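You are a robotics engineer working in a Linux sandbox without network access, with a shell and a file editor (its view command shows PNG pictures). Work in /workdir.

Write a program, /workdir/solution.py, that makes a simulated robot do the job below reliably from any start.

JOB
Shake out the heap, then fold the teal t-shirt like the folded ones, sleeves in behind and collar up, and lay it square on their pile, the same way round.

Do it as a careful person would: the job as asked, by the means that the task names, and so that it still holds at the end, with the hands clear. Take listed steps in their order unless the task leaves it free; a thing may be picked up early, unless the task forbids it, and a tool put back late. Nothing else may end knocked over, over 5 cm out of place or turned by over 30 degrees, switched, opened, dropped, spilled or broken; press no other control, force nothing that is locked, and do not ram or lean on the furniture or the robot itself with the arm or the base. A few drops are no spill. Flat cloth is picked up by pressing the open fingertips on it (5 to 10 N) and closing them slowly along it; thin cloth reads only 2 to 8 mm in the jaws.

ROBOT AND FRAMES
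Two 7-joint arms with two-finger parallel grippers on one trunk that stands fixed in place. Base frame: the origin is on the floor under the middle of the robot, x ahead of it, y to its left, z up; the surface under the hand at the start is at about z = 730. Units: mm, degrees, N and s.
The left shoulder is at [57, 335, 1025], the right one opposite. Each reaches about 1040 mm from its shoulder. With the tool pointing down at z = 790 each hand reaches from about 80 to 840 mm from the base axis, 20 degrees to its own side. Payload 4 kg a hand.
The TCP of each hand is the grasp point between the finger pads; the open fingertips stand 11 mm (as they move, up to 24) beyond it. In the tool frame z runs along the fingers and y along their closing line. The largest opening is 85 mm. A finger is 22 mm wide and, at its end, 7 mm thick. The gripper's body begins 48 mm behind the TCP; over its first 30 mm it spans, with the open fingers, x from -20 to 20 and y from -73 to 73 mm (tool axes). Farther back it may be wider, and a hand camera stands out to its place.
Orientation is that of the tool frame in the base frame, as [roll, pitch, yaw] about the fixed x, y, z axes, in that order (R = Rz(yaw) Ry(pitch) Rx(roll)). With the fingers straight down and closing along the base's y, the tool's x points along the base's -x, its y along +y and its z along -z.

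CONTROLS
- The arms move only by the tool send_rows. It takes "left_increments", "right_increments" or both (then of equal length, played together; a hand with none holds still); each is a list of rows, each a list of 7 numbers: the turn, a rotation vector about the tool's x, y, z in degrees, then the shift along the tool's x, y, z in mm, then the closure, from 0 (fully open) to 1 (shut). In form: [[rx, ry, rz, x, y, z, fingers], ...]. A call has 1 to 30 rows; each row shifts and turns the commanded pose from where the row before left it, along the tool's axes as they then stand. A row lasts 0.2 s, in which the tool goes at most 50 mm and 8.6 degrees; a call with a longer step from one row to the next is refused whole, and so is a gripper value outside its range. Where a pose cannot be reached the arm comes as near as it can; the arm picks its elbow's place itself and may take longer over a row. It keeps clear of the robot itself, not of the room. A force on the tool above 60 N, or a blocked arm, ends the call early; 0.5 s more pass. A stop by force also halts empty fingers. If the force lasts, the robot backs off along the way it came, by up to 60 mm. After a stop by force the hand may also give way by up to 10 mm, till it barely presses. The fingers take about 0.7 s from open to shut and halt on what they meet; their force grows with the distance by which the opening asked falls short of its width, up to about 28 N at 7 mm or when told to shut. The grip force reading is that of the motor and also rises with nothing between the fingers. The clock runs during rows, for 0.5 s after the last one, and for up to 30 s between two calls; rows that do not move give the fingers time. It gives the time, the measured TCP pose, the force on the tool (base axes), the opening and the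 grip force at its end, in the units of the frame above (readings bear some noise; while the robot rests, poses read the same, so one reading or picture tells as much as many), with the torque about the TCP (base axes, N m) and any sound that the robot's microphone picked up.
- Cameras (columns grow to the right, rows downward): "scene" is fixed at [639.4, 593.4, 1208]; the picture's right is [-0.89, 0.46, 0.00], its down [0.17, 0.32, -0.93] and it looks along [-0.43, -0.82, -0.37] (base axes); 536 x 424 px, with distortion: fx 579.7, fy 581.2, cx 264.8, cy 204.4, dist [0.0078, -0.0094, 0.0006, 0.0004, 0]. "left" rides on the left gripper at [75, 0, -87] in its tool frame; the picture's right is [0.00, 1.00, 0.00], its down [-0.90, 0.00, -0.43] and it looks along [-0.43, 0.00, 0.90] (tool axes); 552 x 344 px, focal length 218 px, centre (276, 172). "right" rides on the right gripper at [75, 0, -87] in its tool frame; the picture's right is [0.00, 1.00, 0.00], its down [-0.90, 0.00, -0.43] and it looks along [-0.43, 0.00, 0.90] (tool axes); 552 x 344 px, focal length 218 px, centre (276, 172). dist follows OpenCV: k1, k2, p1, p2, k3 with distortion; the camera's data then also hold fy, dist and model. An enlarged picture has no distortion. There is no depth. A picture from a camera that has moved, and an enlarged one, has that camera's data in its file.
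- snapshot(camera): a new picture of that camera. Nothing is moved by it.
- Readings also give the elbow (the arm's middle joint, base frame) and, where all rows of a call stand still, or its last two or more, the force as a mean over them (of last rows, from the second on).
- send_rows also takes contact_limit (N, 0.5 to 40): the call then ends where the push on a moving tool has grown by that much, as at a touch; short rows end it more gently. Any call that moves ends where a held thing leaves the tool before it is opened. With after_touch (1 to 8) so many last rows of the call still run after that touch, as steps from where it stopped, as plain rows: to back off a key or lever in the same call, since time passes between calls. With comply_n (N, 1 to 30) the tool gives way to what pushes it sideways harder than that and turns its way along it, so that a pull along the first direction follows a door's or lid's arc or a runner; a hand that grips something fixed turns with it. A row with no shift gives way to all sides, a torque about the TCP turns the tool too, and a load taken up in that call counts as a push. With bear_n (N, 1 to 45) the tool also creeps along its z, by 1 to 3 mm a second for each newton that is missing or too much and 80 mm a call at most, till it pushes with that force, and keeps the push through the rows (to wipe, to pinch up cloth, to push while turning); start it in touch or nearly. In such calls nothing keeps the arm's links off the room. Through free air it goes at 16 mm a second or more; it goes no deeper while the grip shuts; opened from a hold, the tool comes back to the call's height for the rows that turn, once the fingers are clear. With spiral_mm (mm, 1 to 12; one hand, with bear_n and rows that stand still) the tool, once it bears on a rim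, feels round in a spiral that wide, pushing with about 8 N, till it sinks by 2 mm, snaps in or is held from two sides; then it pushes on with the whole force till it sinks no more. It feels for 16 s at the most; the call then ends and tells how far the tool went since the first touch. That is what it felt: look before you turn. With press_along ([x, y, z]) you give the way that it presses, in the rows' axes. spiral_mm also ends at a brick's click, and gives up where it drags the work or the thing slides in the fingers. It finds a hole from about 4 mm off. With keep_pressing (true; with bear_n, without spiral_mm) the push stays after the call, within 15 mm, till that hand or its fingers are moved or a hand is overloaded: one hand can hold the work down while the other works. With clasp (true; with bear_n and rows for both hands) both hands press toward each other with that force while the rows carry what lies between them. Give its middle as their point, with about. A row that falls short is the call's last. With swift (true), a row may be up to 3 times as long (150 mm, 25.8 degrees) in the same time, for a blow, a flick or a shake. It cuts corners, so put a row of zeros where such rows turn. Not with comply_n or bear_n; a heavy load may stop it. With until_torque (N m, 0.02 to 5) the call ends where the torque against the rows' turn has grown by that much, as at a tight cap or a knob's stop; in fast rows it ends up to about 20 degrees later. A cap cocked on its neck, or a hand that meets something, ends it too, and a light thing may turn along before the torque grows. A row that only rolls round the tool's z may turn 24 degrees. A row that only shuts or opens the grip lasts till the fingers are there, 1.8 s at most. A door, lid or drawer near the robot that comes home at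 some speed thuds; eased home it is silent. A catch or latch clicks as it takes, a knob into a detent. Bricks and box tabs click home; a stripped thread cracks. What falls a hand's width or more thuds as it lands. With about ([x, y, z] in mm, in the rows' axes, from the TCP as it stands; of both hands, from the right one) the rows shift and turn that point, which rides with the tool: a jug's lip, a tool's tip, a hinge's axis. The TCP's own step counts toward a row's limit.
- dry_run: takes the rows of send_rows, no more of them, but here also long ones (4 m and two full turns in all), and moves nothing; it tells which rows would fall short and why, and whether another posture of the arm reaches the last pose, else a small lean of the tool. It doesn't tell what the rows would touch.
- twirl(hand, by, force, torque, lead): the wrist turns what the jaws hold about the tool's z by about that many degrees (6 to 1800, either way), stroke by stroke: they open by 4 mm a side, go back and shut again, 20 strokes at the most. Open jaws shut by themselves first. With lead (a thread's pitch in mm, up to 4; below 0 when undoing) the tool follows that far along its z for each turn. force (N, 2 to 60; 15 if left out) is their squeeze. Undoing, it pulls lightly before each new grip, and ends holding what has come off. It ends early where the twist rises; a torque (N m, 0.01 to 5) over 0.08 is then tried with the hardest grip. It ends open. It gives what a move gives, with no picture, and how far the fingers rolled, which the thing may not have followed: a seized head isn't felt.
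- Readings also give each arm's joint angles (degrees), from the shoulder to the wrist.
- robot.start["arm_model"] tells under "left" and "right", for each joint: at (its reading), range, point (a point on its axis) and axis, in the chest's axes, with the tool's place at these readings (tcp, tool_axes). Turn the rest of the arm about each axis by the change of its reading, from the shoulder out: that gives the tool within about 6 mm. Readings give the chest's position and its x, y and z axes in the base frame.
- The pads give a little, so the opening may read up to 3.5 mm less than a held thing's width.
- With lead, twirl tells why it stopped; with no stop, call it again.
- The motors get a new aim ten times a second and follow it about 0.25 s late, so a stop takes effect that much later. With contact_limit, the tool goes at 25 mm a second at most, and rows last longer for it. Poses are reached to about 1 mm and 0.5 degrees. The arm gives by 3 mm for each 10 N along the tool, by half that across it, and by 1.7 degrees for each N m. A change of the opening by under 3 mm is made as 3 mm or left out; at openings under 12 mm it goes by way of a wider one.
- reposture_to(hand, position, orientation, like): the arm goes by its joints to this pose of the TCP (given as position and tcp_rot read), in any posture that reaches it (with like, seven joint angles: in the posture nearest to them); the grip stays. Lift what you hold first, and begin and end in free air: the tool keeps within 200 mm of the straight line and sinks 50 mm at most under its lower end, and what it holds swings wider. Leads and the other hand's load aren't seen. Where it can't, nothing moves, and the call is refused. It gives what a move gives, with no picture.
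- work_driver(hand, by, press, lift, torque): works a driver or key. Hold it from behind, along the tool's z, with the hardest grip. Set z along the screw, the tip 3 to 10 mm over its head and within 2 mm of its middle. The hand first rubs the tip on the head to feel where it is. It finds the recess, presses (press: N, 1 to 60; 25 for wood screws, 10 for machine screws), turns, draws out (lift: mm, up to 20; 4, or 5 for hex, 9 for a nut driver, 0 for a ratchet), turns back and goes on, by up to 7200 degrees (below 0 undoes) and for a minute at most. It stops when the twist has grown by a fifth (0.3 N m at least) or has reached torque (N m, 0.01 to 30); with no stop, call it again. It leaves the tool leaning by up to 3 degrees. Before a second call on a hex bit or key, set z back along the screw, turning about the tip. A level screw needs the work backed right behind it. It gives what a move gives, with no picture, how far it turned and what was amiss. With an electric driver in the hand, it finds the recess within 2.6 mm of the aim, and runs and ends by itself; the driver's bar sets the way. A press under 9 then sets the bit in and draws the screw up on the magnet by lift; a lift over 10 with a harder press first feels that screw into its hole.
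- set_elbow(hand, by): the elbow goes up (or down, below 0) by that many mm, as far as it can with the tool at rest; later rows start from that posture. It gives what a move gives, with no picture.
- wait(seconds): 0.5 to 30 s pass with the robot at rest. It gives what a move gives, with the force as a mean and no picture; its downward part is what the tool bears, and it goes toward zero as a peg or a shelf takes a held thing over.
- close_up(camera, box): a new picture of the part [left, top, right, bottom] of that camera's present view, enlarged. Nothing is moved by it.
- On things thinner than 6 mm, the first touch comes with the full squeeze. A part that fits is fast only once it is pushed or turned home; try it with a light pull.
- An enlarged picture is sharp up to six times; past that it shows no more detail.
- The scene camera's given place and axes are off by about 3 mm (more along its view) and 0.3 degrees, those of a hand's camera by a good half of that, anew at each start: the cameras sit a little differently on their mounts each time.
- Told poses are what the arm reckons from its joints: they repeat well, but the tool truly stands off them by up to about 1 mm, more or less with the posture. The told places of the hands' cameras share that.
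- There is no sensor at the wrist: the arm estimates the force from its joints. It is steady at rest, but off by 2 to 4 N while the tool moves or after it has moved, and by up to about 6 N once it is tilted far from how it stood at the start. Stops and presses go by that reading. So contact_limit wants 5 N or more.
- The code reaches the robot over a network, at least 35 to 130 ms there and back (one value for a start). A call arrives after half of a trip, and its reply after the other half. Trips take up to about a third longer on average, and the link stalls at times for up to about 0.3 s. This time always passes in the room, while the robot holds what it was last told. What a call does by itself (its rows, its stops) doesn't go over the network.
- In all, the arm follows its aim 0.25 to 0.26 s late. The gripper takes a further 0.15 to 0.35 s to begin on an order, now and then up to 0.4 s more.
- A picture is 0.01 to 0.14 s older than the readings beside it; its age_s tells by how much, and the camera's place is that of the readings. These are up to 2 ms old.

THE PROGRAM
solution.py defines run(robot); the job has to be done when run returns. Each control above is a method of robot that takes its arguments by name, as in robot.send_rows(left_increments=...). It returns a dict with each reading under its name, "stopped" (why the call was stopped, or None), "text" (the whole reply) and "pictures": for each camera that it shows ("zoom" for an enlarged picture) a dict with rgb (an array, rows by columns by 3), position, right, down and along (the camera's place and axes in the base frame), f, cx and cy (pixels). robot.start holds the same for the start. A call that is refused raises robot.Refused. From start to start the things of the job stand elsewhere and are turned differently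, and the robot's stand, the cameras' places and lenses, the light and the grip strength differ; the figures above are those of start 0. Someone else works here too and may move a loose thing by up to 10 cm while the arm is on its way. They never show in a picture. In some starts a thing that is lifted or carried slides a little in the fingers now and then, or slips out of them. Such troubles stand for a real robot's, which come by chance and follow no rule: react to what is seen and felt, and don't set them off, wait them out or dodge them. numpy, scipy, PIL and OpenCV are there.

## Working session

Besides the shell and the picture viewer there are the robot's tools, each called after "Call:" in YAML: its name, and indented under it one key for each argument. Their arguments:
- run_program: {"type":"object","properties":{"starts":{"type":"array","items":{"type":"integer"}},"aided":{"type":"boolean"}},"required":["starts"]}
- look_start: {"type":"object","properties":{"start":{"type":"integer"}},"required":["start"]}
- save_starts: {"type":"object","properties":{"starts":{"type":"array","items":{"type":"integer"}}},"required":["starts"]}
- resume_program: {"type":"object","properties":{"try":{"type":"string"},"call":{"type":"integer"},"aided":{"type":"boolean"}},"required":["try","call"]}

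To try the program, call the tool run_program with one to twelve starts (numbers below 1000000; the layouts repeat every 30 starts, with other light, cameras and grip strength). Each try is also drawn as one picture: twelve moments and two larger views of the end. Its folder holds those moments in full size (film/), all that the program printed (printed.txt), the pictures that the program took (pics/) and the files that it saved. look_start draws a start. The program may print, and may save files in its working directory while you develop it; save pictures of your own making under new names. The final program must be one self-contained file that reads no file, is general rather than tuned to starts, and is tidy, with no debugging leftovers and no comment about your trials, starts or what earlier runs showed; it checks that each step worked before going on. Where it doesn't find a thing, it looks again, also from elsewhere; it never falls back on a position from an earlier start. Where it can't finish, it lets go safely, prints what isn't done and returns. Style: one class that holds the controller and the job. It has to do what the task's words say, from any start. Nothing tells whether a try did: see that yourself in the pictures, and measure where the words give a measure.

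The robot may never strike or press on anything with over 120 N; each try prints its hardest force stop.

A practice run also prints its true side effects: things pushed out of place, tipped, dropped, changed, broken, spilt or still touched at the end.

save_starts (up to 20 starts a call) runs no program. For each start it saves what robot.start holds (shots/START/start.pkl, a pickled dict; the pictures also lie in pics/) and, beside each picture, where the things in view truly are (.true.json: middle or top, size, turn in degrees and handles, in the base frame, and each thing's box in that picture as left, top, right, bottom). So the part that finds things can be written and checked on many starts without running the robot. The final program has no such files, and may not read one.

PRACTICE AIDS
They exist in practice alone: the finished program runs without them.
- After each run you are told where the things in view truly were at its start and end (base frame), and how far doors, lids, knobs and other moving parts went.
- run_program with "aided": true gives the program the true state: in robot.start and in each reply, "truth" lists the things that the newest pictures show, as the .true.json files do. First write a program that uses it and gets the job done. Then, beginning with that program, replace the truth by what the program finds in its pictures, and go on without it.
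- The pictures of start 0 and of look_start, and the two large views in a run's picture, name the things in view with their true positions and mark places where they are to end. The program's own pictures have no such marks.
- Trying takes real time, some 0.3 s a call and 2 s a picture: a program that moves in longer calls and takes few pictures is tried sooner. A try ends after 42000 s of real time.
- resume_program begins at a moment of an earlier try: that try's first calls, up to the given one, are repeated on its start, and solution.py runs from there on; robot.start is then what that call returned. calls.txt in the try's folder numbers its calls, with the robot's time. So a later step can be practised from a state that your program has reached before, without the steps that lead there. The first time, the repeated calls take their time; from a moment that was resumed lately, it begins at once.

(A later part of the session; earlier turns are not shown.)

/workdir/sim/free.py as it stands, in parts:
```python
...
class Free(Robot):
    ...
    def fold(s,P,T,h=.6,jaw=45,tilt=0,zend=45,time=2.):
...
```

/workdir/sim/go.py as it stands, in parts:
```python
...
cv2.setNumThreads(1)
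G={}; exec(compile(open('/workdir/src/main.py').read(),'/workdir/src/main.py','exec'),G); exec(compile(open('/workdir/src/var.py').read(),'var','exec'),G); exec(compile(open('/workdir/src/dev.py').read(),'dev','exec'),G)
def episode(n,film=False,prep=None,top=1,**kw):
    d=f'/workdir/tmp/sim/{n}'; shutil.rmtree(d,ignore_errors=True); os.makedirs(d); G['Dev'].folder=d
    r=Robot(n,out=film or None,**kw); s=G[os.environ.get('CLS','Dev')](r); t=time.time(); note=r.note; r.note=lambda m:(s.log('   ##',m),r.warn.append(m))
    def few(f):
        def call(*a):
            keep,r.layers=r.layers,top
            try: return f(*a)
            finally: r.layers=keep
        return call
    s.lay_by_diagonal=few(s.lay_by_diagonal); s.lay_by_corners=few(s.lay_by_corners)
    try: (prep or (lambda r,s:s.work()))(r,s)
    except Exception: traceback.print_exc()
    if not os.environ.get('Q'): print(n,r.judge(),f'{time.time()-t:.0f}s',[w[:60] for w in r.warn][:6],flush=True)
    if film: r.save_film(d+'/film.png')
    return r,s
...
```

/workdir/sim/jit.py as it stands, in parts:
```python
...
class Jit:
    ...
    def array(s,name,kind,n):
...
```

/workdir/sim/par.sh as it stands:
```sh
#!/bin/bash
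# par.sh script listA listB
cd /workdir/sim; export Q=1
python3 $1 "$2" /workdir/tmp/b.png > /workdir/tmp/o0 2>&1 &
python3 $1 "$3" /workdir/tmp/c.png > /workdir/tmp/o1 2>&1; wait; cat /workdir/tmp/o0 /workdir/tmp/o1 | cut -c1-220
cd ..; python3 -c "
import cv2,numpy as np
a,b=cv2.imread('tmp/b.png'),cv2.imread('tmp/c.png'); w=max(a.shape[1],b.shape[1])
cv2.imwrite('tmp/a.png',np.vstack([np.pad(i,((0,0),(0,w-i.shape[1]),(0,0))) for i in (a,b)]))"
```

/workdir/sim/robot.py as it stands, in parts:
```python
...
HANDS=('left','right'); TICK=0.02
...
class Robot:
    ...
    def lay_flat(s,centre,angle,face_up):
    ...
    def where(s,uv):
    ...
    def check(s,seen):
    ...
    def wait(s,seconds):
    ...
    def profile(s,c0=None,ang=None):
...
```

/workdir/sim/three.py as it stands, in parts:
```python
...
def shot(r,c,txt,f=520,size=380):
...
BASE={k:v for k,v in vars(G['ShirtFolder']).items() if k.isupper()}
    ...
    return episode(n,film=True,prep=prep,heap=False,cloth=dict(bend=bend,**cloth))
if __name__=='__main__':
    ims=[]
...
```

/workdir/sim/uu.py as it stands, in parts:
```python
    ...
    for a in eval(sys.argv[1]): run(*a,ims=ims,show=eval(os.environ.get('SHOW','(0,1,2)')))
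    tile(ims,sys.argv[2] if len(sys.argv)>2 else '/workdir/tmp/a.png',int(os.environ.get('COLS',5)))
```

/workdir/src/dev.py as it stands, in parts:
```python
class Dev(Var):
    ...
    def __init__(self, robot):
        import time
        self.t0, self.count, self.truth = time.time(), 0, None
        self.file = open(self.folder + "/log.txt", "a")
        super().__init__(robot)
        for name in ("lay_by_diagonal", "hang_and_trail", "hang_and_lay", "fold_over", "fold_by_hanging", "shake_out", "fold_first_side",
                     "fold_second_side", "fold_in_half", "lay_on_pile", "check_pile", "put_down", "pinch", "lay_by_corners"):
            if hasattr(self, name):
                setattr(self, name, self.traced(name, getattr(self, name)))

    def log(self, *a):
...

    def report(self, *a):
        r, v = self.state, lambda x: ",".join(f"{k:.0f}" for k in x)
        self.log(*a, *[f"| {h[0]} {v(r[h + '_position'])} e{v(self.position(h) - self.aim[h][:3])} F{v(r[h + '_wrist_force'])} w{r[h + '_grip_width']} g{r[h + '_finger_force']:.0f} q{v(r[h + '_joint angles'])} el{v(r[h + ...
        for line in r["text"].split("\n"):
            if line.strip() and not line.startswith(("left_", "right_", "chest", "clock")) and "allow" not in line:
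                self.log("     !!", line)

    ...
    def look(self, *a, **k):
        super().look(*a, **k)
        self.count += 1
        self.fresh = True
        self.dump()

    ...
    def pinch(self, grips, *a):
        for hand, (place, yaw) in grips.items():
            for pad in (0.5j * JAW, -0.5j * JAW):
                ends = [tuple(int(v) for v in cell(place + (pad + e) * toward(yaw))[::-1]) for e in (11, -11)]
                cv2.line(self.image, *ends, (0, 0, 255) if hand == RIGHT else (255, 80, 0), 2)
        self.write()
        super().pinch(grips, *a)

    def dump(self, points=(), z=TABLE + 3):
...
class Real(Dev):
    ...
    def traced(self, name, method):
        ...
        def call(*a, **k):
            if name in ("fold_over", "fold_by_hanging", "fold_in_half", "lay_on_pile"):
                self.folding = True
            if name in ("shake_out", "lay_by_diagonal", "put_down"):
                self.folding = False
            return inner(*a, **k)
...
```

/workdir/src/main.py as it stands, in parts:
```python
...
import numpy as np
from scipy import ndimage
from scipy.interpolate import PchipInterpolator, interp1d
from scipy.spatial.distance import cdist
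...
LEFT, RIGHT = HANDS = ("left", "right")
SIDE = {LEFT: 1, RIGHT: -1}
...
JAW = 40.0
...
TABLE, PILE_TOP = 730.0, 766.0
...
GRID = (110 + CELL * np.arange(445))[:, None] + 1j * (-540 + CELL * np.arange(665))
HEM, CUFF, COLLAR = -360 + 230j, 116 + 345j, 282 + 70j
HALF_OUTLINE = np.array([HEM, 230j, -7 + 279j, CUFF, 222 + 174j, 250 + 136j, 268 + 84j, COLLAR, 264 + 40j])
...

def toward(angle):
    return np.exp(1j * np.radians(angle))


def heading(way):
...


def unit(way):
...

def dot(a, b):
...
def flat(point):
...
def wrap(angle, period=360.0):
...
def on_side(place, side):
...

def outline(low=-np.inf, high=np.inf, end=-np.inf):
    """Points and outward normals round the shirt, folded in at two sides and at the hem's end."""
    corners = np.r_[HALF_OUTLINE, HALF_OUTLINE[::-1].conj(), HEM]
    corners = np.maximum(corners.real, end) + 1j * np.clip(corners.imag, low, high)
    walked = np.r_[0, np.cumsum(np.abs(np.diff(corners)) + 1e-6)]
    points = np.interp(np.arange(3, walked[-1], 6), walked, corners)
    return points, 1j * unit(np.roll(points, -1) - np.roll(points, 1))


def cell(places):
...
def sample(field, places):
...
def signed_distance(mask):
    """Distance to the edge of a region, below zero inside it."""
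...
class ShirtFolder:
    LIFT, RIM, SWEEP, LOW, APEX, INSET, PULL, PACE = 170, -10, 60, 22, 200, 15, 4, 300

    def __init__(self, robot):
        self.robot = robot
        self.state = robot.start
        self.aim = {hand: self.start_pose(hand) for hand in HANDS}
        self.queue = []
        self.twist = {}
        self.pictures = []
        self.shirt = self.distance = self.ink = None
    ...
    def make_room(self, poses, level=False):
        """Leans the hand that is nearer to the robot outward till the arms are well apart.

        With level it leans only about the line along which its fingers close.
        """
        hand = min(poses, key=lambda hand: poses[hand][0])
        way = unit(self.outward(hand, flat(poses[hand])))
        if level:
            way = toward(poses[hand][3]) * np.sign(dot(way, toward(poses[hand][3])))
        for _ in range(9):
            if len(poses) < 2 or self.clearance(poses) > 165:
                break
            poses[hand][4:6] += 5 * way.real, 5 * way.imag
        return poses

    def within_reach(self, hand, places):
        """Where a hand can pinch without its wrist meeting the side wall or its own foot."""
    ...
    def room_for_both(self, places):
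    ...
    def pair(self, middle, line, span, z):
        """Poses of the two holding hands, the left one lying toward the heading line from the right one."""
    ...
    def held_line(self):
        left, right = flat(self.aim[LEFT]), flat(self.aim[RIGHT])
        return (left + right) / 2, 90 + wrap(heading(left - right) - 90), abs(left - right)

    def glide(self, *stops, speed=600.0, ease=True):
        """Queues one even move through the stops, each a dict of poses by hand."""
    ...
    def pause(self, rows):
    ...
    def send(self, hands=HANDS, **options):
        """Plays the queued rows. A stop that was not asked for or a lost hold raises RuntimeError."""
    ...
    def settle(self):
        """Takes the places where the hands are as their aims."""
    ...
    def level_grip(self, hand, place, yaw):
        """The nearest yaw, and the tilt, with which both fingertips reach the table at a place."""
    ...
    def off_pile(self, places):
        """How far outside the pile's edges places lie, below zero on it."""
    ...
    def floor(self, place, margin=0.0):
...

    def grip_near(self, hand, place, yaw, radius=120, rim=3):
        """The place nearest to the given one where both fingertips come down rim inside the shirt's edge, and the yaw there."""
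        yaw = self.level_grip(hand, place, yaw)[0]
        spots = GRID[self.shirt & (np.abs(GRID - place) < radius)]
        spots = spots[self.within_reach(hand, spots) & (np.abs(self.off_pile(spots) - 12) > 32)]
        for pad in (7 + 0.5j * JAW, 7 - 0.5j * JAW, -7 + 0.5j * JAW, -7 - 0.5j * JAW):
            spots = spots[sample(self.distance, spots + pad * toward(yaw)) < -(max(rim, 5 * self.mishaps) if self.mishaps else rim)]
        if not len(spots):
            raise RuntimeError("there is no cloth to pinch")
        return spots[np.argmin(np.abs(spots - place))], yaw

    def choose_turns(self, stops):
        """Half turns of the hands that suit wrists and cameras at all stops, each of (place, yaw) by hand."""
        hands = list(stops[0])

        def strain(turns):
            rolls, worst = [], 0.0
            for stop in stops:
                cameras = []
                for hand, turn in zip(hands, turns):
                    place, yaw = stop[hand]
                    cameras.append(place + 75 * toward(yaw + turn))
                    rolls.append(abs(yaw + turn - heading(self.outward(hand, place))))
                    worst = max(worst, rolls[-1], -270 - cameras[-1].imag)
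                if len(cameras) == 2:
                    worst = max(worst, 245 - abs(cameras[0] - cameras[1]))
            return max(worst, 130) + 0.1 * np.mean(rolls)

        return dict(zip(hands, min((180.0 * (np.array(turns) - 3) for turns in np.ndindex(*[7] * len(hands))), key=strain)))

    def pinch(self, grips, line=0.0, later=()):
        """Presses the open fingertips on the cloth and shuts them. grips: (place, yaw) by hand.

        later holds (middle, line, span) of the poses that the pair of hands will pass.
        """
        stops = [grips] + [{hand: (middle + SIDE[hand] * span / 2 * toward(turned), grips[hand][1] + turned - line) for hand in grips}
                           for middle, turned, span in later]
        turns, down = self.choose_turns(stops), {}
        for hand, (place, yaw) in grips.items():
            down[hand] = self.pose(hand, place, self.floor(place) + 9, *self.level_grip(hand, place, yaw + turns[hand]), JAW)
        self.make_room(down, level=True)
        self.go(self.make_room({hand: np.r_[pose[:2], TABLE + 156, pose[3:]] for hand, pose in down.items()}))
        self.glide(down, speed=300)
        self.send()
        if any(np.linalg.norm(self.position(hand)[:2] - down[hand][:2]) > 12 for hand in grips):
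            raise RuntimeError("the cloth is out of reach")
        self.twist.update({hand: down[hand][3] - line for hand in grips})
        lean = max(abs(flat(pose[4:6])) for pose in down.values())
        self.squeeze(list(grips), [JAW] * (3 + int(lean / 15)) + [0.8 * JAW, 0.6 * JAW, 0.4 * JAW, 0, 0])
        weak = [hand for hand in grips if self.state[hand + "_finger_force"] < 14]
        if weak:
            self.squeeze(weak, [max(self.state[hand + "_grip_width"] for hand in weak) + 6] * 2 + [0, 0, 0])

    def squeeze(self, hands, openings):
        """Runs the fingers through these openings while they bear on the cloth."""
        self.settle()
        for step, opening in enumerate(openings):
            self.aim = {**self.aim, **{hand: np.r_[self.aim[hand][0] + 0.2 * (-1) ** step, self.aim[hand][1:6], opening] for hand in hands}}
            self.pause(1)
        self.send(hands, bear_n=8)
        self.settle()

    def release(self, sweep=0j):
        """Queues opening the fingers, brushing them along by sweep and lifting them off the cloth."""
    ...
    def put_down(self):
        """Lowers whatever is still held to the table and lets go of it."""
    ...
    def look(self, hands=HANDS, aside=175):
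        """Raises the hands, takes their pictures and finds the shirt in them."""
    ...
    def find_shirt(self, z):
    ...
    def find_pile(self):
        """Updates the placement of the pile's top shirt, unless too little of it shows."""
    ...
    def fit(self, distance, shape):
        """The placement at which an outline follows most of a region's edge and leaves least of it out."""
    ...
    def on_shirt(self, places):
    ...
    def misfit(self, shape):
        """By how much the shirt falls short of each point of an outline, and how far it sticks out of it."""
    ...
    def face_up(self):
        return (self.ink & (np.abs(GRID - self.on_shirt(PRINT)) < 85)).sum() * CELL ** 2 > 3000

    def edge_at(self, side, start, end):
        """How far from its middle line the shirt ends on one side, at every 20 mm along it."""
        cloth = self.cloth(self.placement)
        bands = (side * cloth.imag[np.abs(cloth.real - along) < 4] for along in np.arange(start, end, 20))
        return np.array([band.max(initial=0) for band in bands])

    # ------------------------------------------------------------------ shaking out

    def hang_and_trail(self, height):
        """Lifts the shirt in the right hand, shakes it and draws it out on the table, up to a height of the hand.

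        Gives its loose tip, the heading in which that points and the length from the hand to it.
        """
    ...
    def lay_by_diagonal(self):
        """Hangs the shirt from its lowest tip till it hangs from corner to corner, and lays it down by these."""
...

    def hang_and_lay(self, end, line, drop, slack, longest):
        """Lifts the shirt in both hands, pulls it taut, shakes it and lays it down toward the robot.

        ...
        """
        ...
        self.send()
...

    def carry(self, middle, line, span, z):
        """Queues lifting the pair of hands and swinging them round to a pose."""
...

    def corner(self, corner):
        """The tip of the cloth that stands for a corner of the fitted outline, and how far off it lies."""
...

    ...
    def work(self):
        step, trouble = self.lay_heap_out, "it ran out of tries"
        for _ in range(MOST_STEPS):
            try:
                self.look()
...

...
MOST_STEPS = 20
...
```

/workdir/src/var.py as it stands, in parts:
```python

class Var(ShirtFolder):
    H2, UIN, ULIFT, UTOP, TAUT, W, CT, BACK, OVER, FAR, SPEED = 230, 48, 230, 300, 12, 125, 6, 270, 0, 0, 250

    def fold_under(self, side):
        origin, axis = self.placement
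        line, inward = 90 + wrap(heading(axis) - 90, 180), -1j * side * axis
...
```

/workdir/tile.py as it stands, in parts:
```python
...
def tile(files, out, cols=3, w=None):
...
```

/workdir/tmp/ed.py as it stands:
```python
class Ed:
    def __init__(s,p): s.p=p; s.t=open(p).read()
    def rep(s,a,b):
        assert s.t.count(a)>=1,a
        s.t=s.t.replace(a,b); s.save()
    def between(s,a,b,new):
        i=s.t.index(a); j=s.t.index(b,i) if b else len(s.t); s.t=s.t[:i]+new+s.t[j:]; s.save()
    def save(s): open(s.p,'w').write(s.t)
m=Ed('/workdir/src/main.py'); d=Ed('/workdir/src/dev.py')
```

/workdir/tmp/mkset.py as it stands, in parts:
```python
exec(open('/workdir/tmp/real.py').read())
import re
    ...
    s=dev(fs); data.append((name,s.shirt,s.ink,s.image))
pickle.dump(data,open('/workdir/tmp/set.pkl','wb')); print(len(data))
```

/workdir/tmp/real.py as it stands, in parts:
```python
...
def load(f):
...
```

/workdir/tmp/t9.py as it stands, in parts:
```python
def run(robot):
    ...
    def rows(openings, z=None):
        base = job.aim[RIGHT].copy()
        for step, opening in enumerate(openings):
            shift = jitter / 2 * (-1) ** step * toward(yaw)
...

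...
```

```bash
cd /workdir; python3 - <<'E'
exec(open('/workdir/tmp/ed.py').read())
m.between('HOLDS = ','\n\n\ndef toward','''SLEEVE_TOP = 205 + 200j
HALF_WIDTH, LENGTH = 139.0, 356.0
CREASE = COLLAR.real - LENGTH''')
m.rep('''def outline(low''','''def line_of(right, left):
    return 90 + wrap(heading(left - right) - 90)


def evenly(corners, step):
    """Points at even steps round a polygon."""
    corners = np.r_[corners, corners[0]]
    walked = np.r_[0, np.cumsum(np.abs(np.diff(corners)) + 1e-6)]
    return np.interp(np.arange(step / 2, walked[-1], step), walked, corners)


def outline(low''')
m.between('    corners = np.r_[HALF_OUTLINE, HALF','    return points, 1j','''    corners = np.r_[HALF_OUTLINE, HALF_OUTLINE[::-1].conj()]
    points = evenly(np.maximum(corners.real, end) + 1j * np.clip(corners.imag, low, high), 6)
''')
m.rep("    LIFT, RIM, SWEEP, LOW, APEX, INSET, PULL, PACE = 170, -10, 60, 22, 200, 15, 4, 300\n",
      "    W, UIN, LIFT, OVER, FAR, SPEED, SIDE_EARLY, HEM_TURN, WALK, TAUT, BACK, HELD = 128, 50, 230, 25, 50, 300, 0, 90, 160, 12, 250, 22\n")
m.rep("return (left + right) / 2, 90 + wrap(heading(left - right) - 90), abs(left - right)","return (left + right) / 2, line_of(right, left), abs(left - right)")
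m.between('    def grip_near(','    def choose_turns','''    def grip_near(self, hand, place, yaw, radius=120, rim=3, track=None):
        """The place nearest to the given one where both fingertips come down rim inside the shirt's edge, and the yaw there.

        With track, a direction, the place is sought along that line.
        """
        yaw = self.level_grip(hand, place, yaw)[0]
        spots = GRID[self.shirt & (np.abs(GRID - place) < radius)]
        spots = spots[self.within_reach(hand, spots) & (np.abs(self.off_pile(spots) - 12) > 32)]
        for pad in (7 + 0.5j * JAW, 7 - 0.5j * JAW, -7 + 0.5j * JAW, -7 - 0.5j * JAW):
            spots = spots[sample(self.distance, spots + pad * toward(yaw)) < -(rim + 4 * self.mishaps)]
        if not len(spots):
            raise RuntimeError("there is no cloth to pinch")
        aside = 5 * np.abs(((spots - place) / track).imag) if track else 0
        return spots[np.argmin(np.abs(spots - place) + aside)], yaw

    def two_grips(self, right, left, turn=0.0, **options):
        """Grips near two places, closing across the line between them or turned from that, if the arms can take them."""
        line, places = line_of(right, left), {LEFT: left, RIGHT: right}
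        try:
            grips = {hand: self.grip_near(hand, place, line + turn, **options) for hand, place in places.items()}
        except RuntimeError:
            return None
        return grips if abs(line - 90) < 112 and self.room_for_both({hand: grips[hand][0] for hand in HANDS}) else None

''')
m.rep('''[JAW] * (3 + int(lean / 15)) + [0.8 * JAW, 0.6 * JAW, 0.4 * JAW, 0, 0])
        weak = [hand for hand in grips if self.state[hand + "_finger_force"] < 14]''','''[JAW] * (3 + int(lean / 15)) + [0.8 * JAW, 0.6 * JAW, 0.4 * JAW, 0, 0, 0])
        weak = [hand for hand in grips if self.state[hand + "_finger_force"] < 10]''')
m.between('''        for step, opening in enumerate(openings):''','''        self.send(hands, bear_n=8)''','''        rest = self.aim
        for step, opening in enumerate(openings):
            rub = {hand: 0.6 * (-1) ** step * toward(rest[hand][3]) for hand in hands}
            self.aim = {**rest, **{hand: rest[hand] + [rub[hand].real, rub[hand].imag, 0, 0, 0, 0, opening - rest[hand][6]] for hand in hands}}
            self.pause(1)
''')
m.between('    def edge_at(','    # ------------------------------------------------------------------ shaking out','''    def find_collar(self):
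        """The collar's two tips and a place on each shoulder, if the collar shows on the shirt's edge."""
        pixels = max(cv2.findContours(np.uint8(self.shirt), cv2.RETR_EXTERNAL, cv2.CHAIN_APPROX_NONE)[0], key=len)[:, 0]
        rim = evenly(ndimage.gaussian_filter1d(GRID[pixels[:, 1], pixels[:, 0]], 1, mode="wrap"), 2)
        bend = heading((np.roll(rim, -11) - rim) / (rim - np.roll(rim, 11)))
        tips = np.flatnonzero((bend == ndimage.maximum_filter1d(bend, 17, mode="wrap")) & (bend > 25))
        best, least = None, 11.0
        for first in tips:
            for last in [tip for tip in np.r_[tips, tips + len(rim)] if 48 < tip - first < 95]:
                chord = rim[last % len(rim)] - rim[first]
                walk = (rim.take(range(first - 38, last + 39), mode="wrap") - rim[first]) / unit(chord)
                neck = walk[38:-38]
                curve = np.clip(4 * neck.real * (1 - neck.real / abs(chord)) / abs(chord), 0, 1) ** 0.8
                sag = curve @ neck.imag / (curve @ curve + 1e-9)
                falls = heading(np.array([-walk[0].conj(), walk[-1] - abs(chord)]))
                errors = np.r_[(abs(chord) - 143) / 16, (sag - 16) / 8, np.std(neck.imag - sag * curve) / 2.5, (falls - 28) / 17]
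                if errors @ errors < least:
                    best, least = (first, last), errors @ errors
        if best is None:
            return None
        shoulders = []
        for tip, step in zip(best, (-1, 1)):
            bends = np.abs(bend.take(tip + step * np.arange(25, self.WALK // 2), mode="wrap"))
            shoulders.append(tip + step * (25 + np.argmax(np.r_[bends > 35, True])))
        return rim.take(best, mode="wrap"), rim.take(shoulders, mode="wrap")

    def edge_at(self, side, along):
        """How far from its middle line the shirt ends on one side, at these places along it."""
        cloth = self.cloth(self.placement)
        return np.array([(side * cloth.imag[np.abs(cloth.real - place) < 3]).max(initial=0) for place in along])

    def straight_edge(self, side, start, end):
        """The line that one side follows, as its distance from the middle line and its slant, and how far the side strays from it."""
        along = np.arange(start, end, 12)
        edge = self.edge_at(side, along)
        slant, width = stats.siegelslopes(edge, along)
        return width, side * slant, np.abs(edge - width - slant * along).max()

''')
m.rep("from scipy import ndimage\n","from scipy import ndimage, stats\n")
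m.between('    def hang_and_lay(','    def carry(','''    def hang_and_lay(self, end, line, drop, slack, longest, sweep=0.0):
        """Lifts the shirt in both hands, pulls it taut, shakes it and lays it down toward the robot.

        The right hand ends at end. The cloth hangs by drop and becomes taut between two spans.
        """
        away, top = toward(line - 90), TABLE + drop + 16
        start = end + (slack + longest) / 4 * toward(line) + away * min(drop + 20, 600)
        self.carry(start - 90 * away, line, slack, top)
        self.send()
        self.settle()
        self.glide(self.pair(start - 90 * away, line, longest, top), speed=50, ease=False)
        self.send(contact_limit=6)
        span = self.held_line()[2]
        for back, dip in ((180, 50), (70, 0), (180, 50)):
            self.glide(self.pair(start - back * away, line, span, top - dip), ease=False)
        self.glide(self.pair(start, line, span, top), speed=450, ease=False)
        self.pause(1)
        middle = end + span / 2 * toward(line)
        stops = [self.pair(middle + back * away, line, span, TABLE + rise) for back, rise in ((26, 30), (0, 9))]
        for stop in stops:
            stop[LEFT][2] += self.floor(flat(stops[1][LEFT]), 35) - TABLE
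        self.glide(*stops, speed=400)
        self.release(-sweep * away)

''')
m.between('    def corner(self','\nMOST_STEPS','''    def lay_by(self, grips, end, line, drop, longest, sweep=0.0, check=None):
        """Takes the shirt at two grips and lays it down anew."""
        (left, _), (right, _) = grips[LEFT], grips[RIGHT]
        middle, span = end + longest / 2 * toward(line), abs(left - right)
        self.pinch(grips, line_of(right, left), [(middle, line, longest), (middle + drop, line, longest)])
        if check:
            check(grips)
        self.hang_and_lay(end, line, drop, min(span, longest - 30), longest, sweep)
        self.lays += 1

    def clear_of_pile(self, end, line, span):
        """Moves the right hand's last place to the right till the left hand ends beside the pile."""
        ends = end - 10j * np.arange(16)
        return ends[np.argmax(np.r_[self.off_pile(ends + span * toward(line))[:-1] > 50, True])]

    def corner(self, corner):
        """The tip of the cloth that stands for a corner of the fitted outline."""
        cloth = GRID[self.shirt]
        offsets = cloth - self.on_shirt(corner)
        return cloth[np.argmax(dot(offsets, self.placement[1] * unit(corner + 80)) - 0.3 * np.abs(offsets))]

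    def turns_face_up(self, right, left):
        """Whether the shirt, held at these places and laid down toward the robot, comes to lie face up."""
        return self.face_up() == (dot(self.on_shirt(-60) - right, -1j * (left - right)) > 0)

    def lay_by_shoulders(self, shoulders):
        grips = self.two_grips(*sorted(shoulders, key=np.imag))
        if grips:
            span = abs(grips[LEFT][0] - grips[RIGHT][0])
            self.lay_by(grips, 262 - 115j - 0.5j * span, 90, 560, span + 70)
        return bool(grips)

    def lay_by_hem(self):
        corners = sorted((self.corner(on_side(HEM, side)) for side in (1, -1)), key=np.imag)
        for right, left in sorted((corners, corners[::-1]), key=lambda pair: not self.turns_face_up(*pair)):
            grips = self.two_grips(right, left, self.HEM_TURN, rim=0 if self.HEM_TURN else -12)
            if grips and abs(left - right) > 300:
                end, line = (232 - 215j, 78) if self.turns_face_up(right, left) else (240 - 300j, 84)
                self.lay_by(grips, self.clear_of_pile(end, line, 440), line, 635, 470, 20)
                return True
        return False

    def lay_by_side(self):
        """Lays the shirt face up with its collar to the right, if it can be held for that by one side."""
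        for side in (1, -1):
            right, left = self.on_shirt(on_side(SLEEVE_TOP, side)), self.corner(on_side(HEM, side))
            grips = self.turns_face_up(right, left) and self.two_grips(right, left, rim=0)
            if grips:
                self.lay_by(grips, 330 - 385j, 90, 560, 600)
                return True
        return False

    def shake_out(self):
        """Takes a step toward an open shirt that lies face up, or makes the first fold. Gives the step to take next."""
        collar, shape = self.find_collar(), outline()
        self.placement = self.fit(self.distance, shape)
        gaps, beyond = self.misfit(shape)
        body = (np.abs(gaps[shape[0].real < -30]) < 25).mean()
        if body > 0.6 and beyond < 90 and self.lays < 6:
            if collar and self.face_up() and self.fold_first_side(collar[0].mean()):
                return self.fold_second_side
            by_side = (collar or self.SIDE_EARLY) and (not self.face_up() or self.placement[1].real < -0.7)
            if by_side and self.lay_by_side() or self.lay_by_hem():
                return self.shake_out
        if self.lays < 4:
            if collar and self.lay_by_shoulders(collar[1]):
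                return self.shake_out
            if (np.abs(gaps) < 12).mean() > 0.25 and beyond < 200 and self.lay_by_hem():
                return self.shake_out
        return self.lay_heap_out()

    # ------------------------------------------------------------------ folding

    def fold_grips(self, width):
        """Grips at both ends of a fold line, the right hand's at the shoulder."""
        ends = [self.on_shirt(along + 1j * width) for along in (275, HEM.real - 30)]
        return self.two_grips(*ends, rim=-1, track=self.placement[1])

    def both_layers(self, grips):
        """Pinches anew, across the hem, if the left hand has only the upper layer of it."""
        place, yaw = grips[LEFT]
        for _ in range(2):
            if self.state[LEFT + "_grip_width"] > 3.0:
                return
            line, held = self.held_line()[1], self.twist[RIGHT]
            self.twist = {LEFT: self.twist[LEFT]}
            self.release()
            self.twist = {RIGHT: held}
            self.pinch({LEFT: (place, line + 90)}, line)

    def fold_first_side(self, neck):
        """Hangs the face-up shirt from a fold line and lays it down with that side under it, if it lies smooth enough."""
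        along = np.arange(HEM.real + 50, HEM.real + 170, 15)
        widths = [np.median(self.edge_at(side, along)) for side in (1, -1)]
        hem = self.on_shirt(HEM.real + 0.5j * (widths[0] - widths[1]))
        if sum(widths) < 440 - 10 * self.lays or abs(neck - self.on_shirt(COLLAR.real)) > 45:
            return False
        axis = unit(neck - hem)
        self.placement = (neck - COLLAR.real * axis, axis)
        grips = self.fold_grips(-self.W)
        if not grips or not 570 < abs(grips[LEFT][0] - grips[RIGHT][0]) < 640:
            return False
        self.lay_by(grips, 450 - 395j, 90, self.W + CUFF.imag, 630, 30, self.both_layers)
        return True

    def square_up(self, middle, slant):
        """Puts the placement's middle line at this distance from where it was, and at this slant."""
        self.placement = (self.on_shirt(1j * middle), self.placement[1] * unit(1 + 1j * slant))

    def fold_second_side(self):
        """Lifts the far fold line till the side beyond it hangs, and lays it back with that side under it."""
        shape = outline(-self.W - 4)
        self.placement = self.fit(self.distance, shape)
        self.misfit(shape)
        width, slant, stray = self.straight_edge(-1, HEM.real + 30, 215)
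        self.square_up(self.W + 4 - width, slant)
        collar, (origin, axis) = self.find_collar(), self.placement
        neck = ((collar[0].mean() - origin) / axis).imag if collar else 0
        self.note(f"second: width {width:.0f} stray {stray:.0f} neck {neck:.0f} {bool(collar)}")
        grips = self.fold_grips(self.W + np.clip(2 * neck, -8, 8))
        if stray > 30 or abs(neck) > 30 or not self.face_up() or not grips:
            return self.lay_heap_out()
        line = line_of(grips[RIGHT][0], grips[LEFT][0])
        self.pinch(grips, line, [(self.on_shirt(-60 - 90j), line, 600)])
        self.both_layers(grips)
        (middle, line, span), inward = self.held_line(), -1j * axis
        self.glide(*(self.pair(middle + shift * inward, line, span + self.TAUT, TABLE + rise) for shift, rise in ((30, 25), (225, 230))), speed=350)
        self.pause(1)
        self.glide(*(self.pair(middle + shift * inward, line, span + self.TAUT, TABLE + rise) for shift, rise in ((35, 30), (14, 8))), speed=300)
        self.release(-30 * inward)
        return self.lay_on_pile

    def lay_on_pile(self):
        """Lifts the strip at its crease, so that it doubles, and draws it onto the pile with the collar trailing."""
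        shape = outline(-self.W - 4, self.W + 4)
        self.placement = self.fit(self.distance, shape)
        self.misfit(shape)
        widths, slants, strays = zip(*(self.straight_edge(side, HEM.real + 30, 215) for side in (1, -1)))
        self.square_up((widths[0] - widths[1]) / 2, np.mean(slants))
        crease = self.cloth(self.placement).real.max() - LENGTH
        self.note(f"strip: widths {np.round(widths)} slants {np.round(slants, 3)} strays {np.round(strays)} crease {crease:.0f}")
        if max(strays) > 35 or abs(sum(widths) - 2 * self.W - 8) > 40 or not self.face_up():
            return self.lay_heap_out()
        axis, (origin, way) = self.placement[1], self.pile
        line, final, span = heading(axis) + 90, heading(way) + 90, sum(widths) - 2 * self.UIN
        middle, held = self.on_shirt(crease), CREASE + self.HELD
        grips = {hand: (middle + SIDE[hand] * span / 2 * toward(line), line) for hand in HANDS}
        run_in = np.array([340 - 120j + self.FAR, 260 - 10j + self.FAR + 1j * self.OVER, 130 + 0.7j * self.OVER, 0])
        places = np.r_[middle + self.BACK * axis, middle + (self.BACK - 170) * axis, origin + way * (held + run_in)]
        heights = [TABLE + max(300, self.LIFT), TABLE + self.LIFT, *(PILE_TOP + np.array([self.LIFT, self.LIFT, 50 + 0.3 * self.LIFT, 18]))]
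        keys = np.c_[places.real, places.imag, [line, line, final - 35, final - 5, final, final], heights]
        walked = np.r_[0, np.cumsum(np.hypot(np.abs(np.diff(places)), np.diff(heights)))]
        path = PchipInterpolator(walked, keys)(np.linspace(0, walked[-1], 25))
        self.pinch(grips, line, [(flat(key), key[2], span) for key in path[::6]])
        self.glide(self.pair(middle + self.BACK / 14 * axis, line, span + 6, TABLE + 25), self.pair(flat(path[0]), line, span + 6, path[0][3]), speed=300)
        self.glide(*(self.pair(flat(key), key[2], span + 6, key[3]) for key in path), speed=self.SPEED)
        self.release(-30 * way)
        return self.check_pile

    def check_pile(self):
        self.find_shirt(PILE_TOP + 8)
        self.placement = self.pile
        along = np.linspace(CREASE + 20, 225, 8)
        cloth = self.cloth(self.pile)
        self.note(f"pile: x {cloth.real.min() - CREASE:.0f} {cloth.real.max() - COLLAR.real:.0f} R {np.round(self.edge_at(-1, along))} L {np.round(self.edge_at(1, along))}")
        self.misfit(outline(-HALF_WIDTH, HALF_WIDTH, CREASE))
        return None

    def note(self, text):
        pass

    # ------------------------------------------------------------------ the job

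    def work(self):
        step, trouble = self.lay_heap_out, "it ran out of tries"
        for _ in range(MOST_STEPS):
            try:
                self.look()
                self.find_pile()
                step, self.mishaps = step(), 0
            except (RuntimeError, self.robot.Refused) as error:
                trouble, self.mishaps = str(error), self.mishaps + 1
                self.put_down()
                if self.mishaps > 2:
                    step, self.mishaps = self.lay_heap_out, 1
            if step is None:
                return
        self.send()
        print(f"The shirt is not folded on the pile: {trouble}.")

    def lay_heap_out(self):
        self.lay_by_diagonal()
        return self.shake_out

''')
open('/workdir/src/var.py','w').write('\n\nclass Var(ShirtFolder):\n    pass\n')
d.between('        for name in ("lay_by_diagonal"','            if hasattr','''        for name in ("lay_by_diagonal", "hang_and_trail", "hang_and_lay", "shake_out", "fold_first_side", "lay_by_shoulders", "lay_by_hem", "lay_by_side",
                     "fold_second_side", "lay_on_pile", "check_pile", "put_down", "pinch", "both_layers"):
''')
d.rep('''    def report(self''','''    note = log

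    def find_collar(self):
        found = super().find_collar()
        self.log("   collar", found and np.round(found))
        self.marks = np.ravel(found) if found else ()
        return found

    def report(self''')
d.rep('''        self.fresh = True
''','''        self.marks = ()
''')
d.rep('''        self.write()

    def write''','''        for mark in getattr(self, "marks", ()):
            cv2.circle(self.image, tuple(int(v) for v in cell(mark)[::-1]), 3, (0, 255, 255), 1)
        self.write()

    def write''')
d.rep('("fold_over", "fold_by_hanging", "fold_in_half", "lay_on_pile"):\n                self.folding = True','("fold_first_side", "fold_second_side", "lay_on_pile"):\n                self.folding = True')
d.rep('("shake_out", "lay_by_diagonal", "put_down")','("shake_out", "lay_by_diagonal", "put_down", "lay_by_hem", "lay_by_side", "lay_by_shoulders")')
E
sed -i 's/s.lay_by_diagonal=few(s.lay_by_diagonal); s.lay_by_corners=few(s.lay_by_corners)/s.lay_by_diagonal=few(s.lay_by_diagonal); s.lay_by_shoulders=few(s.lay_by_shoulders)/' sim/go.py
cat > tmp/col.py <<'E'
exec(open('/workdir/tmp/real.py').read())
sys.path.insert(0,'/workdir'); from tile import tile
data=pickle.load(open('/workdir/tmp/set.pkl','rb')); ims=[]
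s=G['ShirtFolder'](R)
for name,shirt,ink,im in data:
    s.shirt=shirt; s.distance=signed_distance(shirt); c=s.find_collar(); im=im.copy()
    if c:
        cv2.line(im,*[tuple(int(v) for v in cell(p)[::-1]) for p in c[0]],(0,0,255),2)
        for p in c[1]: cv2.circle(im,tuple(int(v) for v in cell(p)[::-1]),6,(0,255,255),-1)
    im=np.ascontiguousarray(im[::-1,::-1][20:-25,130:-20])
    cv2.putText(im,name,(3,24),0,.8,(0,0,255),2); ims.append(im)
tile(ims,'/workdir/tmp/a.png',8,240)
E
python3 tmp/col.py
```

```text
(no output)
```

View /workdir/tmp/a.png

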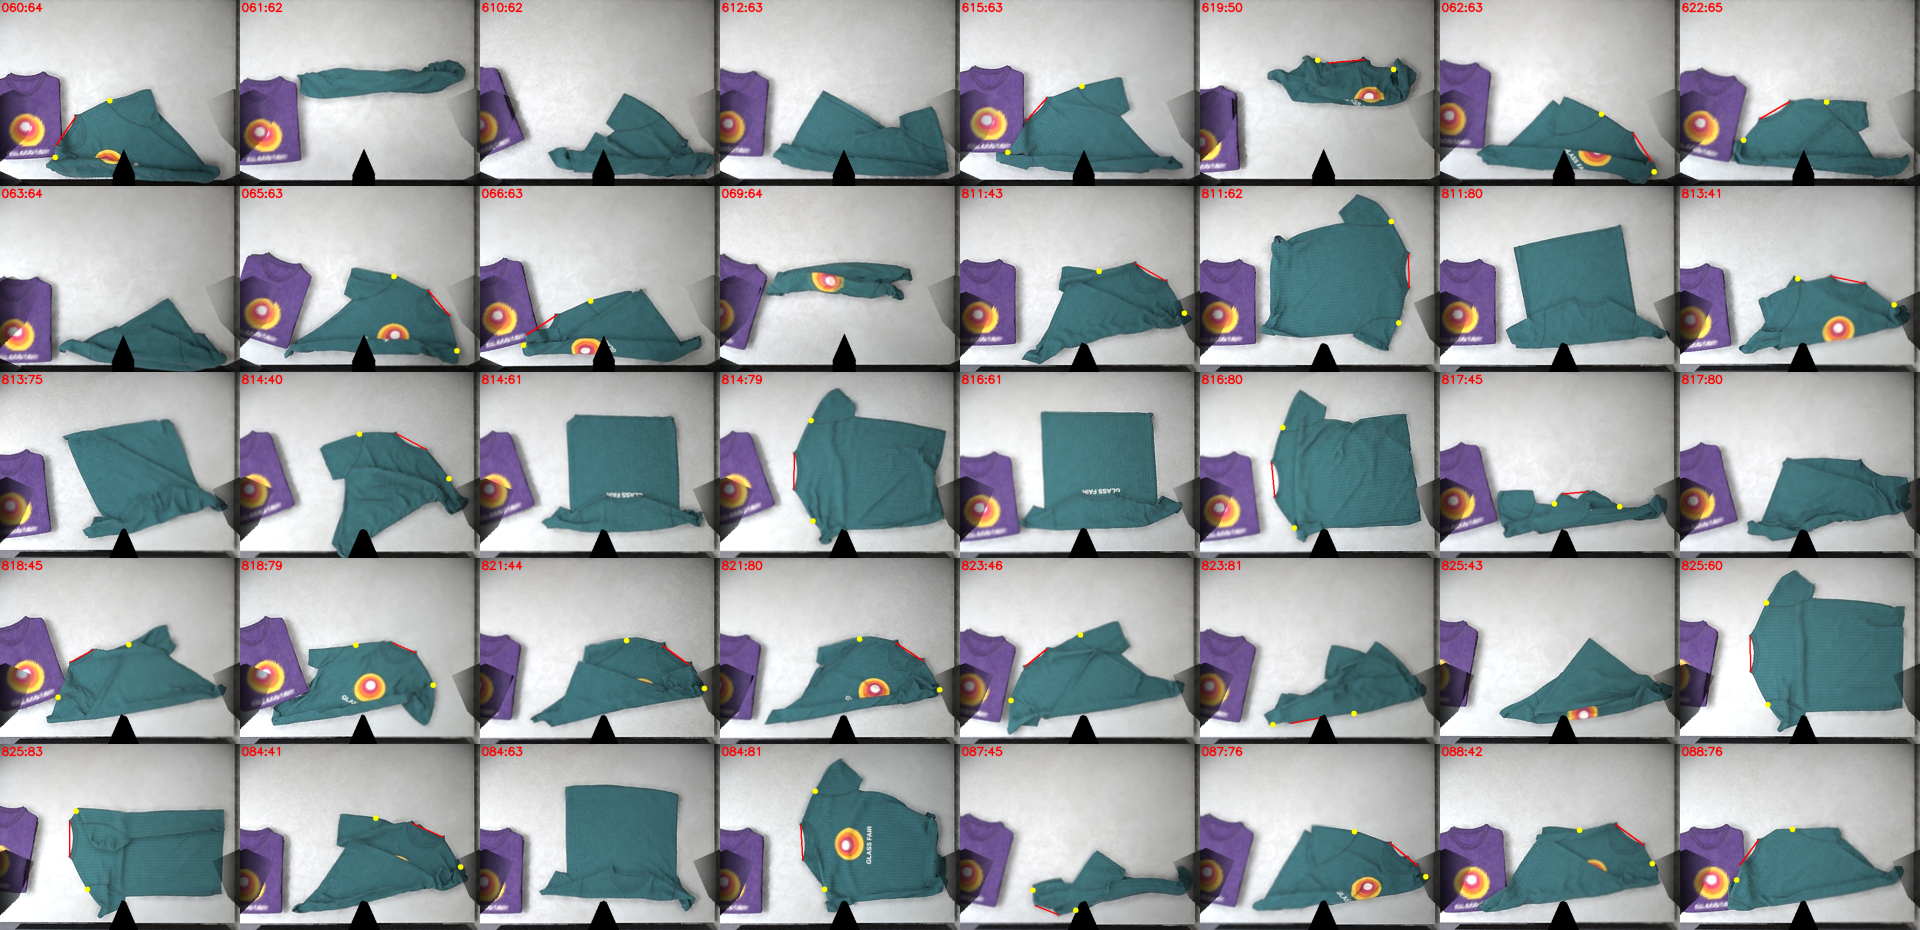

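```bash
cd /workdir; python3 - <<'E'
exec(open('/workdir/tmp/ed.py').read())
m.rep('''                if errors @ errors < least:
''','''                chest = rim[first] + chord / 2 + 120j * unit(chord)
                if errors @ errors < least and sample(self.distance, chest)[0] < -45:
''')
E
python3 tmp/col.py; cp tmp/a.png tmp/col.png
cat > sim/uu.py <<'E'
from three import *
def run(n,first,last,par={},ims=None,show=(2,3),cloth={},lay=(590,-130,-90,True)):
    for k,v in {**BASE,**par}.items(): setattr(G['ShirtFolder'],k,v)
    def prep(r,s):
        r.lay_flat(np.array(lay[:2])+r.rs.uniform(-10,10,2),lay[2]+r.rs.uniform(-3,3),lay[3]); step=s.shake_out
        name=lambda k:f'/workdir/sim/heaps/u{n}_{k}.pkl'
        if first:
            x,nm=pickle.load(open(name(first-1),'rb')); r.c.set(x); step=getattr(s,nm)
        for k in range(first,last):
            s.look(); s.find_pile()
            try: step=step()
            except RuntimeError as e: print('  X',e); s.put_down()
            s.send(); r.wait(1); nm=[a for a in('shake_out','fold_second_side','lay_on_pile','check_pile') if getattr(s,a)==step]
            if nm: pickle.dump((r.c.x,nm[0]),open(name(k),'wb'))
            if k in show: ims.append(shot(r,r.pile if nm==['check_pile'] else r.c.x.mean(0),f'{n} s{k} {list(par.values())}',520 if nm==['check_pile'] else 330))
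            if nm==['lay_on_pile']: print('   strip',r.profile(r.where([0,-40])[:2],np.angle(s.placement[1],deg=True)))
            if nm==['check_pile']: print('   final',r.profile(),par); break
        for w in r.warn[:5]: print('    ',w[:150])
    return episode(n,film=True,prep=prep,heap=False,cloth=cloth)
if __name__=='__main__':
    ims=[]
    for a in eval(sys.argv[1]): run(*a[:4],ims=ims,show=eval(os.environ.get('SHOW','range(9)')),**(a[4] if len(a)>4 else {}))
    tile(ims,sys.argv[2] if len(sys.argv)>2 else '/workdir/tmp/a.png',int(os.environ.get('COLS',5)))
E
time sim/par.sh uu.py "[(0,0,5,{},dict(lay=(450,-115,180,False)))]" "[(1,0,5,{},dict(lay=(450,-115,180,True)))]"
```

```text
real	0m35.842s
user	0m59.768s
sys	0m0.829s
```

View /workdir/tmp/a.png

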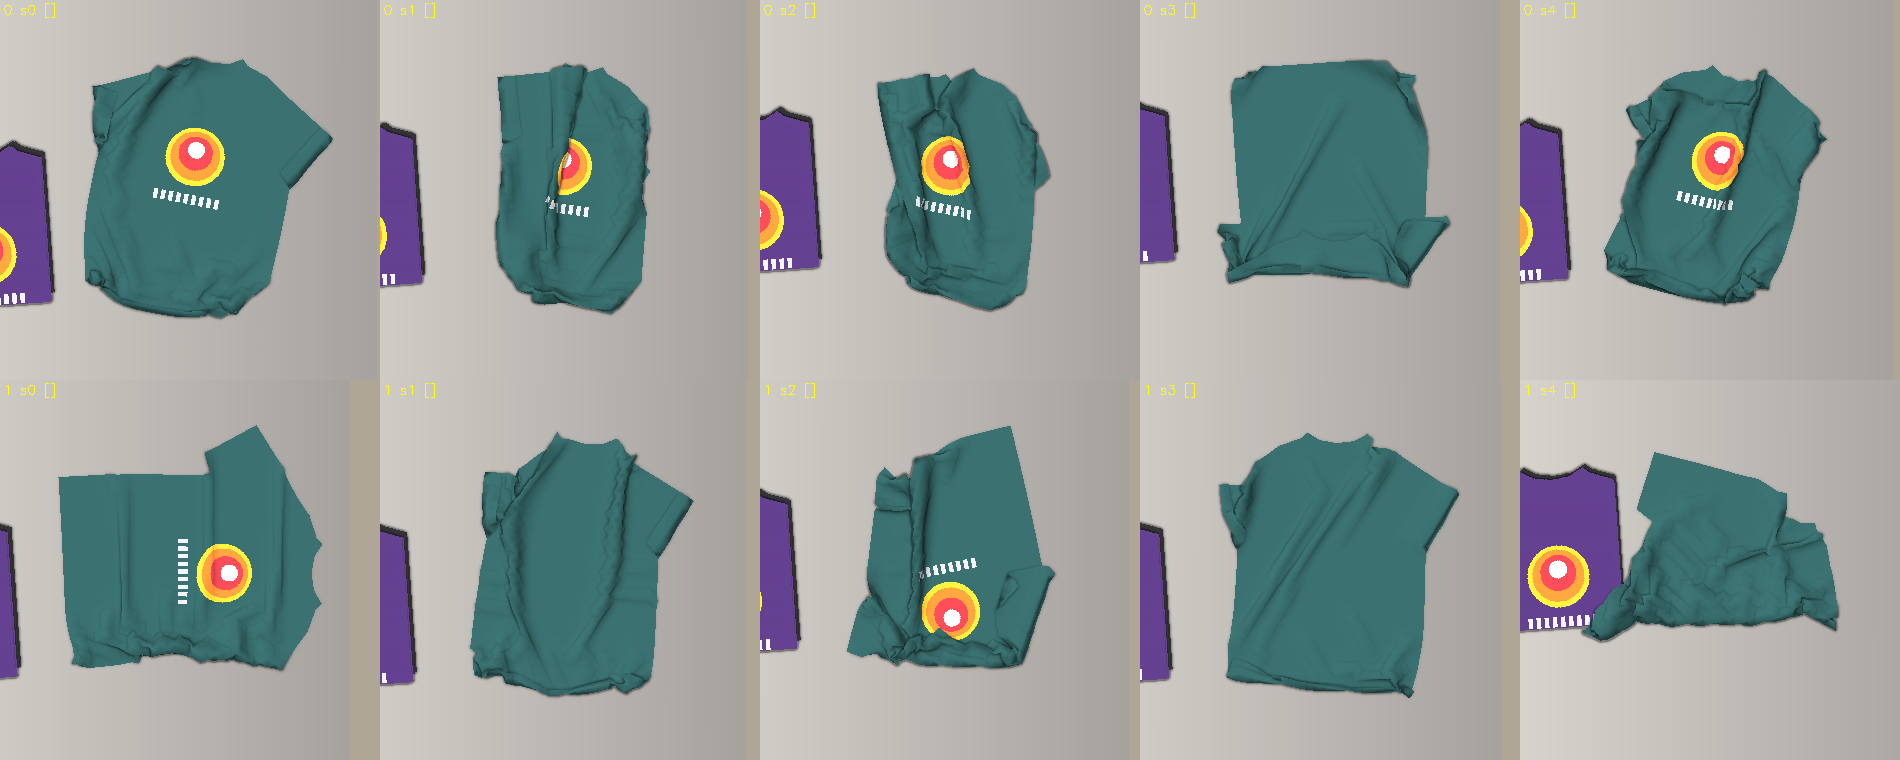

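```bash
cd /workdir; grep -v went tmp/sim/1/log.txt | cut -c1-175 | head -24; python3 - <<'E'
import cv2
im=cv2.imread('/workdir/tmp/sim/1/film.png'); print(im.shape); cv2.imwrite('/workdir/tmp/a.png',im[:210*5])
E
```

```text
[    1 c  11.9] >> shake_out 
[    1 c  11.9]    collar [[181. -62.j 184.-184.j]
 [277. -15.j 260.-323.j]]
[    1 c  11.9]    misfit (455-114j) -179 within12 0.96 within25 0.98 max 44 beyond 3 up True
[    1 c  11.9] >> fold_first_side ((182-123j),)
[    1 c  11.9] >> lay_by_side 
[    1 c  11.9] >> pinch ({'left': ((798+100j), (4)), 'right': ((262+74j), (4))}, (2), [((330-85j), 90, 600), ((890-85j), 90, 600)])
[    1 c  25.5] sent 4 | l 793,100,762 e-0,-0,-0 F1,1,-1 w40.0 g0 q20,74,6,29,-2,66,-23 el0,-5,9 | r 262,74,763 e0,0,0 F1,0,1 w40.0 g0 q65,42,3,105,-4,33,-56 el-1,4,2
[    1 c  28.0] sent 9 bear_n | l 796,100,756 e2,0,-6 F-3,-2,10 w5.5 g20 q20,74,6,29,-2,66,-23 el-0,-5,10 | r 263,74,757 e0,-0,-6 F3,-1,10 w5.5 g20 q65,42,3,105,-4,33,-56 el-1
[    1 c  28.0] >> hang_and_lay ((330-385j), 90, 560, (536), 600, 0)
[    2 c  30.8] sent 11 | l 802,172,1321 e0,0,-0 F-2,-2,-0 w5.5 g20 q16,35,15,28,-13,68,-100 el-5,-13,4 | r 802,-368,1322 e0,0,-0 F-1,2,-1 w5.5 g20 q-3,34,-1,27,-0,70,94 el-1,
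[    2 c  32.6] sent 4 contact_limit | l 802,202,1322 e0,0,0 F1,-5,-1 w5.5 g20 q14,34,15,28,-13,69,-97 el-5,-14,4 | r 802,-399,1322 e0,-0,0 F2,8,-4 w5.5 g20 q-6,34,-0,27,-0,70
[    4 c  38.9] sent 28 | l 330,215,899 e-0,0,0 F0,0,-1 w40.0 g0 q38,11,18,127,-5,43,-108 el-7,-17,0 | r 330,-385,899 e0,-0,-0 F0,0,-1 w40.0 g0 q-14,9,-3,129,1,42,102 el-1,-4,
[    4 c  52.8] sent 2 | l 411,179,1340 e-0,0,-0 F-2,0,0 w85.0 g0 q27,-2,4,58,-0,99,1 el1,3,-1 | r 411,-179,1340 e-0,-0,-0 F1,-1,-2 w85.0 g0 q27,-2,4,58,-0,99,1 el1,-3,-1
[    5 c  52.8] >> shake_out 
[    5 c  52.8]    collar [[442.-418.j 576.-420.j]
 [304.-342.j 716.-347.j]]
[    5 c  52.8]    misfit (507-142j) -93 within12 0.51 within25 0.62 max 140 beyond 6 up True
[    5 c  52.8] >> lay_by_shoulders (array([303-341j, 715 -346j ]),)
[    5 c  52.8] >> lay_by_hem 
[    5 c  52.8] >> pinch ({'left': ((320+144j), (274)), 'right': ((710+170j), (238))}, (183), [((264-66j), 84, 470), ((899-66j), 84, 470)])
[    5 c  66.4] sent 4 | l 320,144,763 e0,0,0 F2,-1,2 w40.0 g0 q37,34,2,130,-4,16,-126 el2,-3,1 | r 706,163,762 e0,-0,0 F1,-0,0 w40.0 g0 q34,76,-1,29,-9,57,28 el6,-4,10
[    6 c  69.1] sent 10 bear_n | l 320,143,757 e0,-0,-6 F2,-2,8 w5.5 g20 q37,34,2,130,-4,16,-126 el2,-3,1 | r 707,165,755 e2,3,-6 F-1,2,7 w5.5 g20 q34,75,-1,29,-9,57,28 el6,-4
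[    6 c  69.1] >> hang_and_lay ((240-300j), 84, 635, (390), 470, 20)
(3570, 1920, 3)
```

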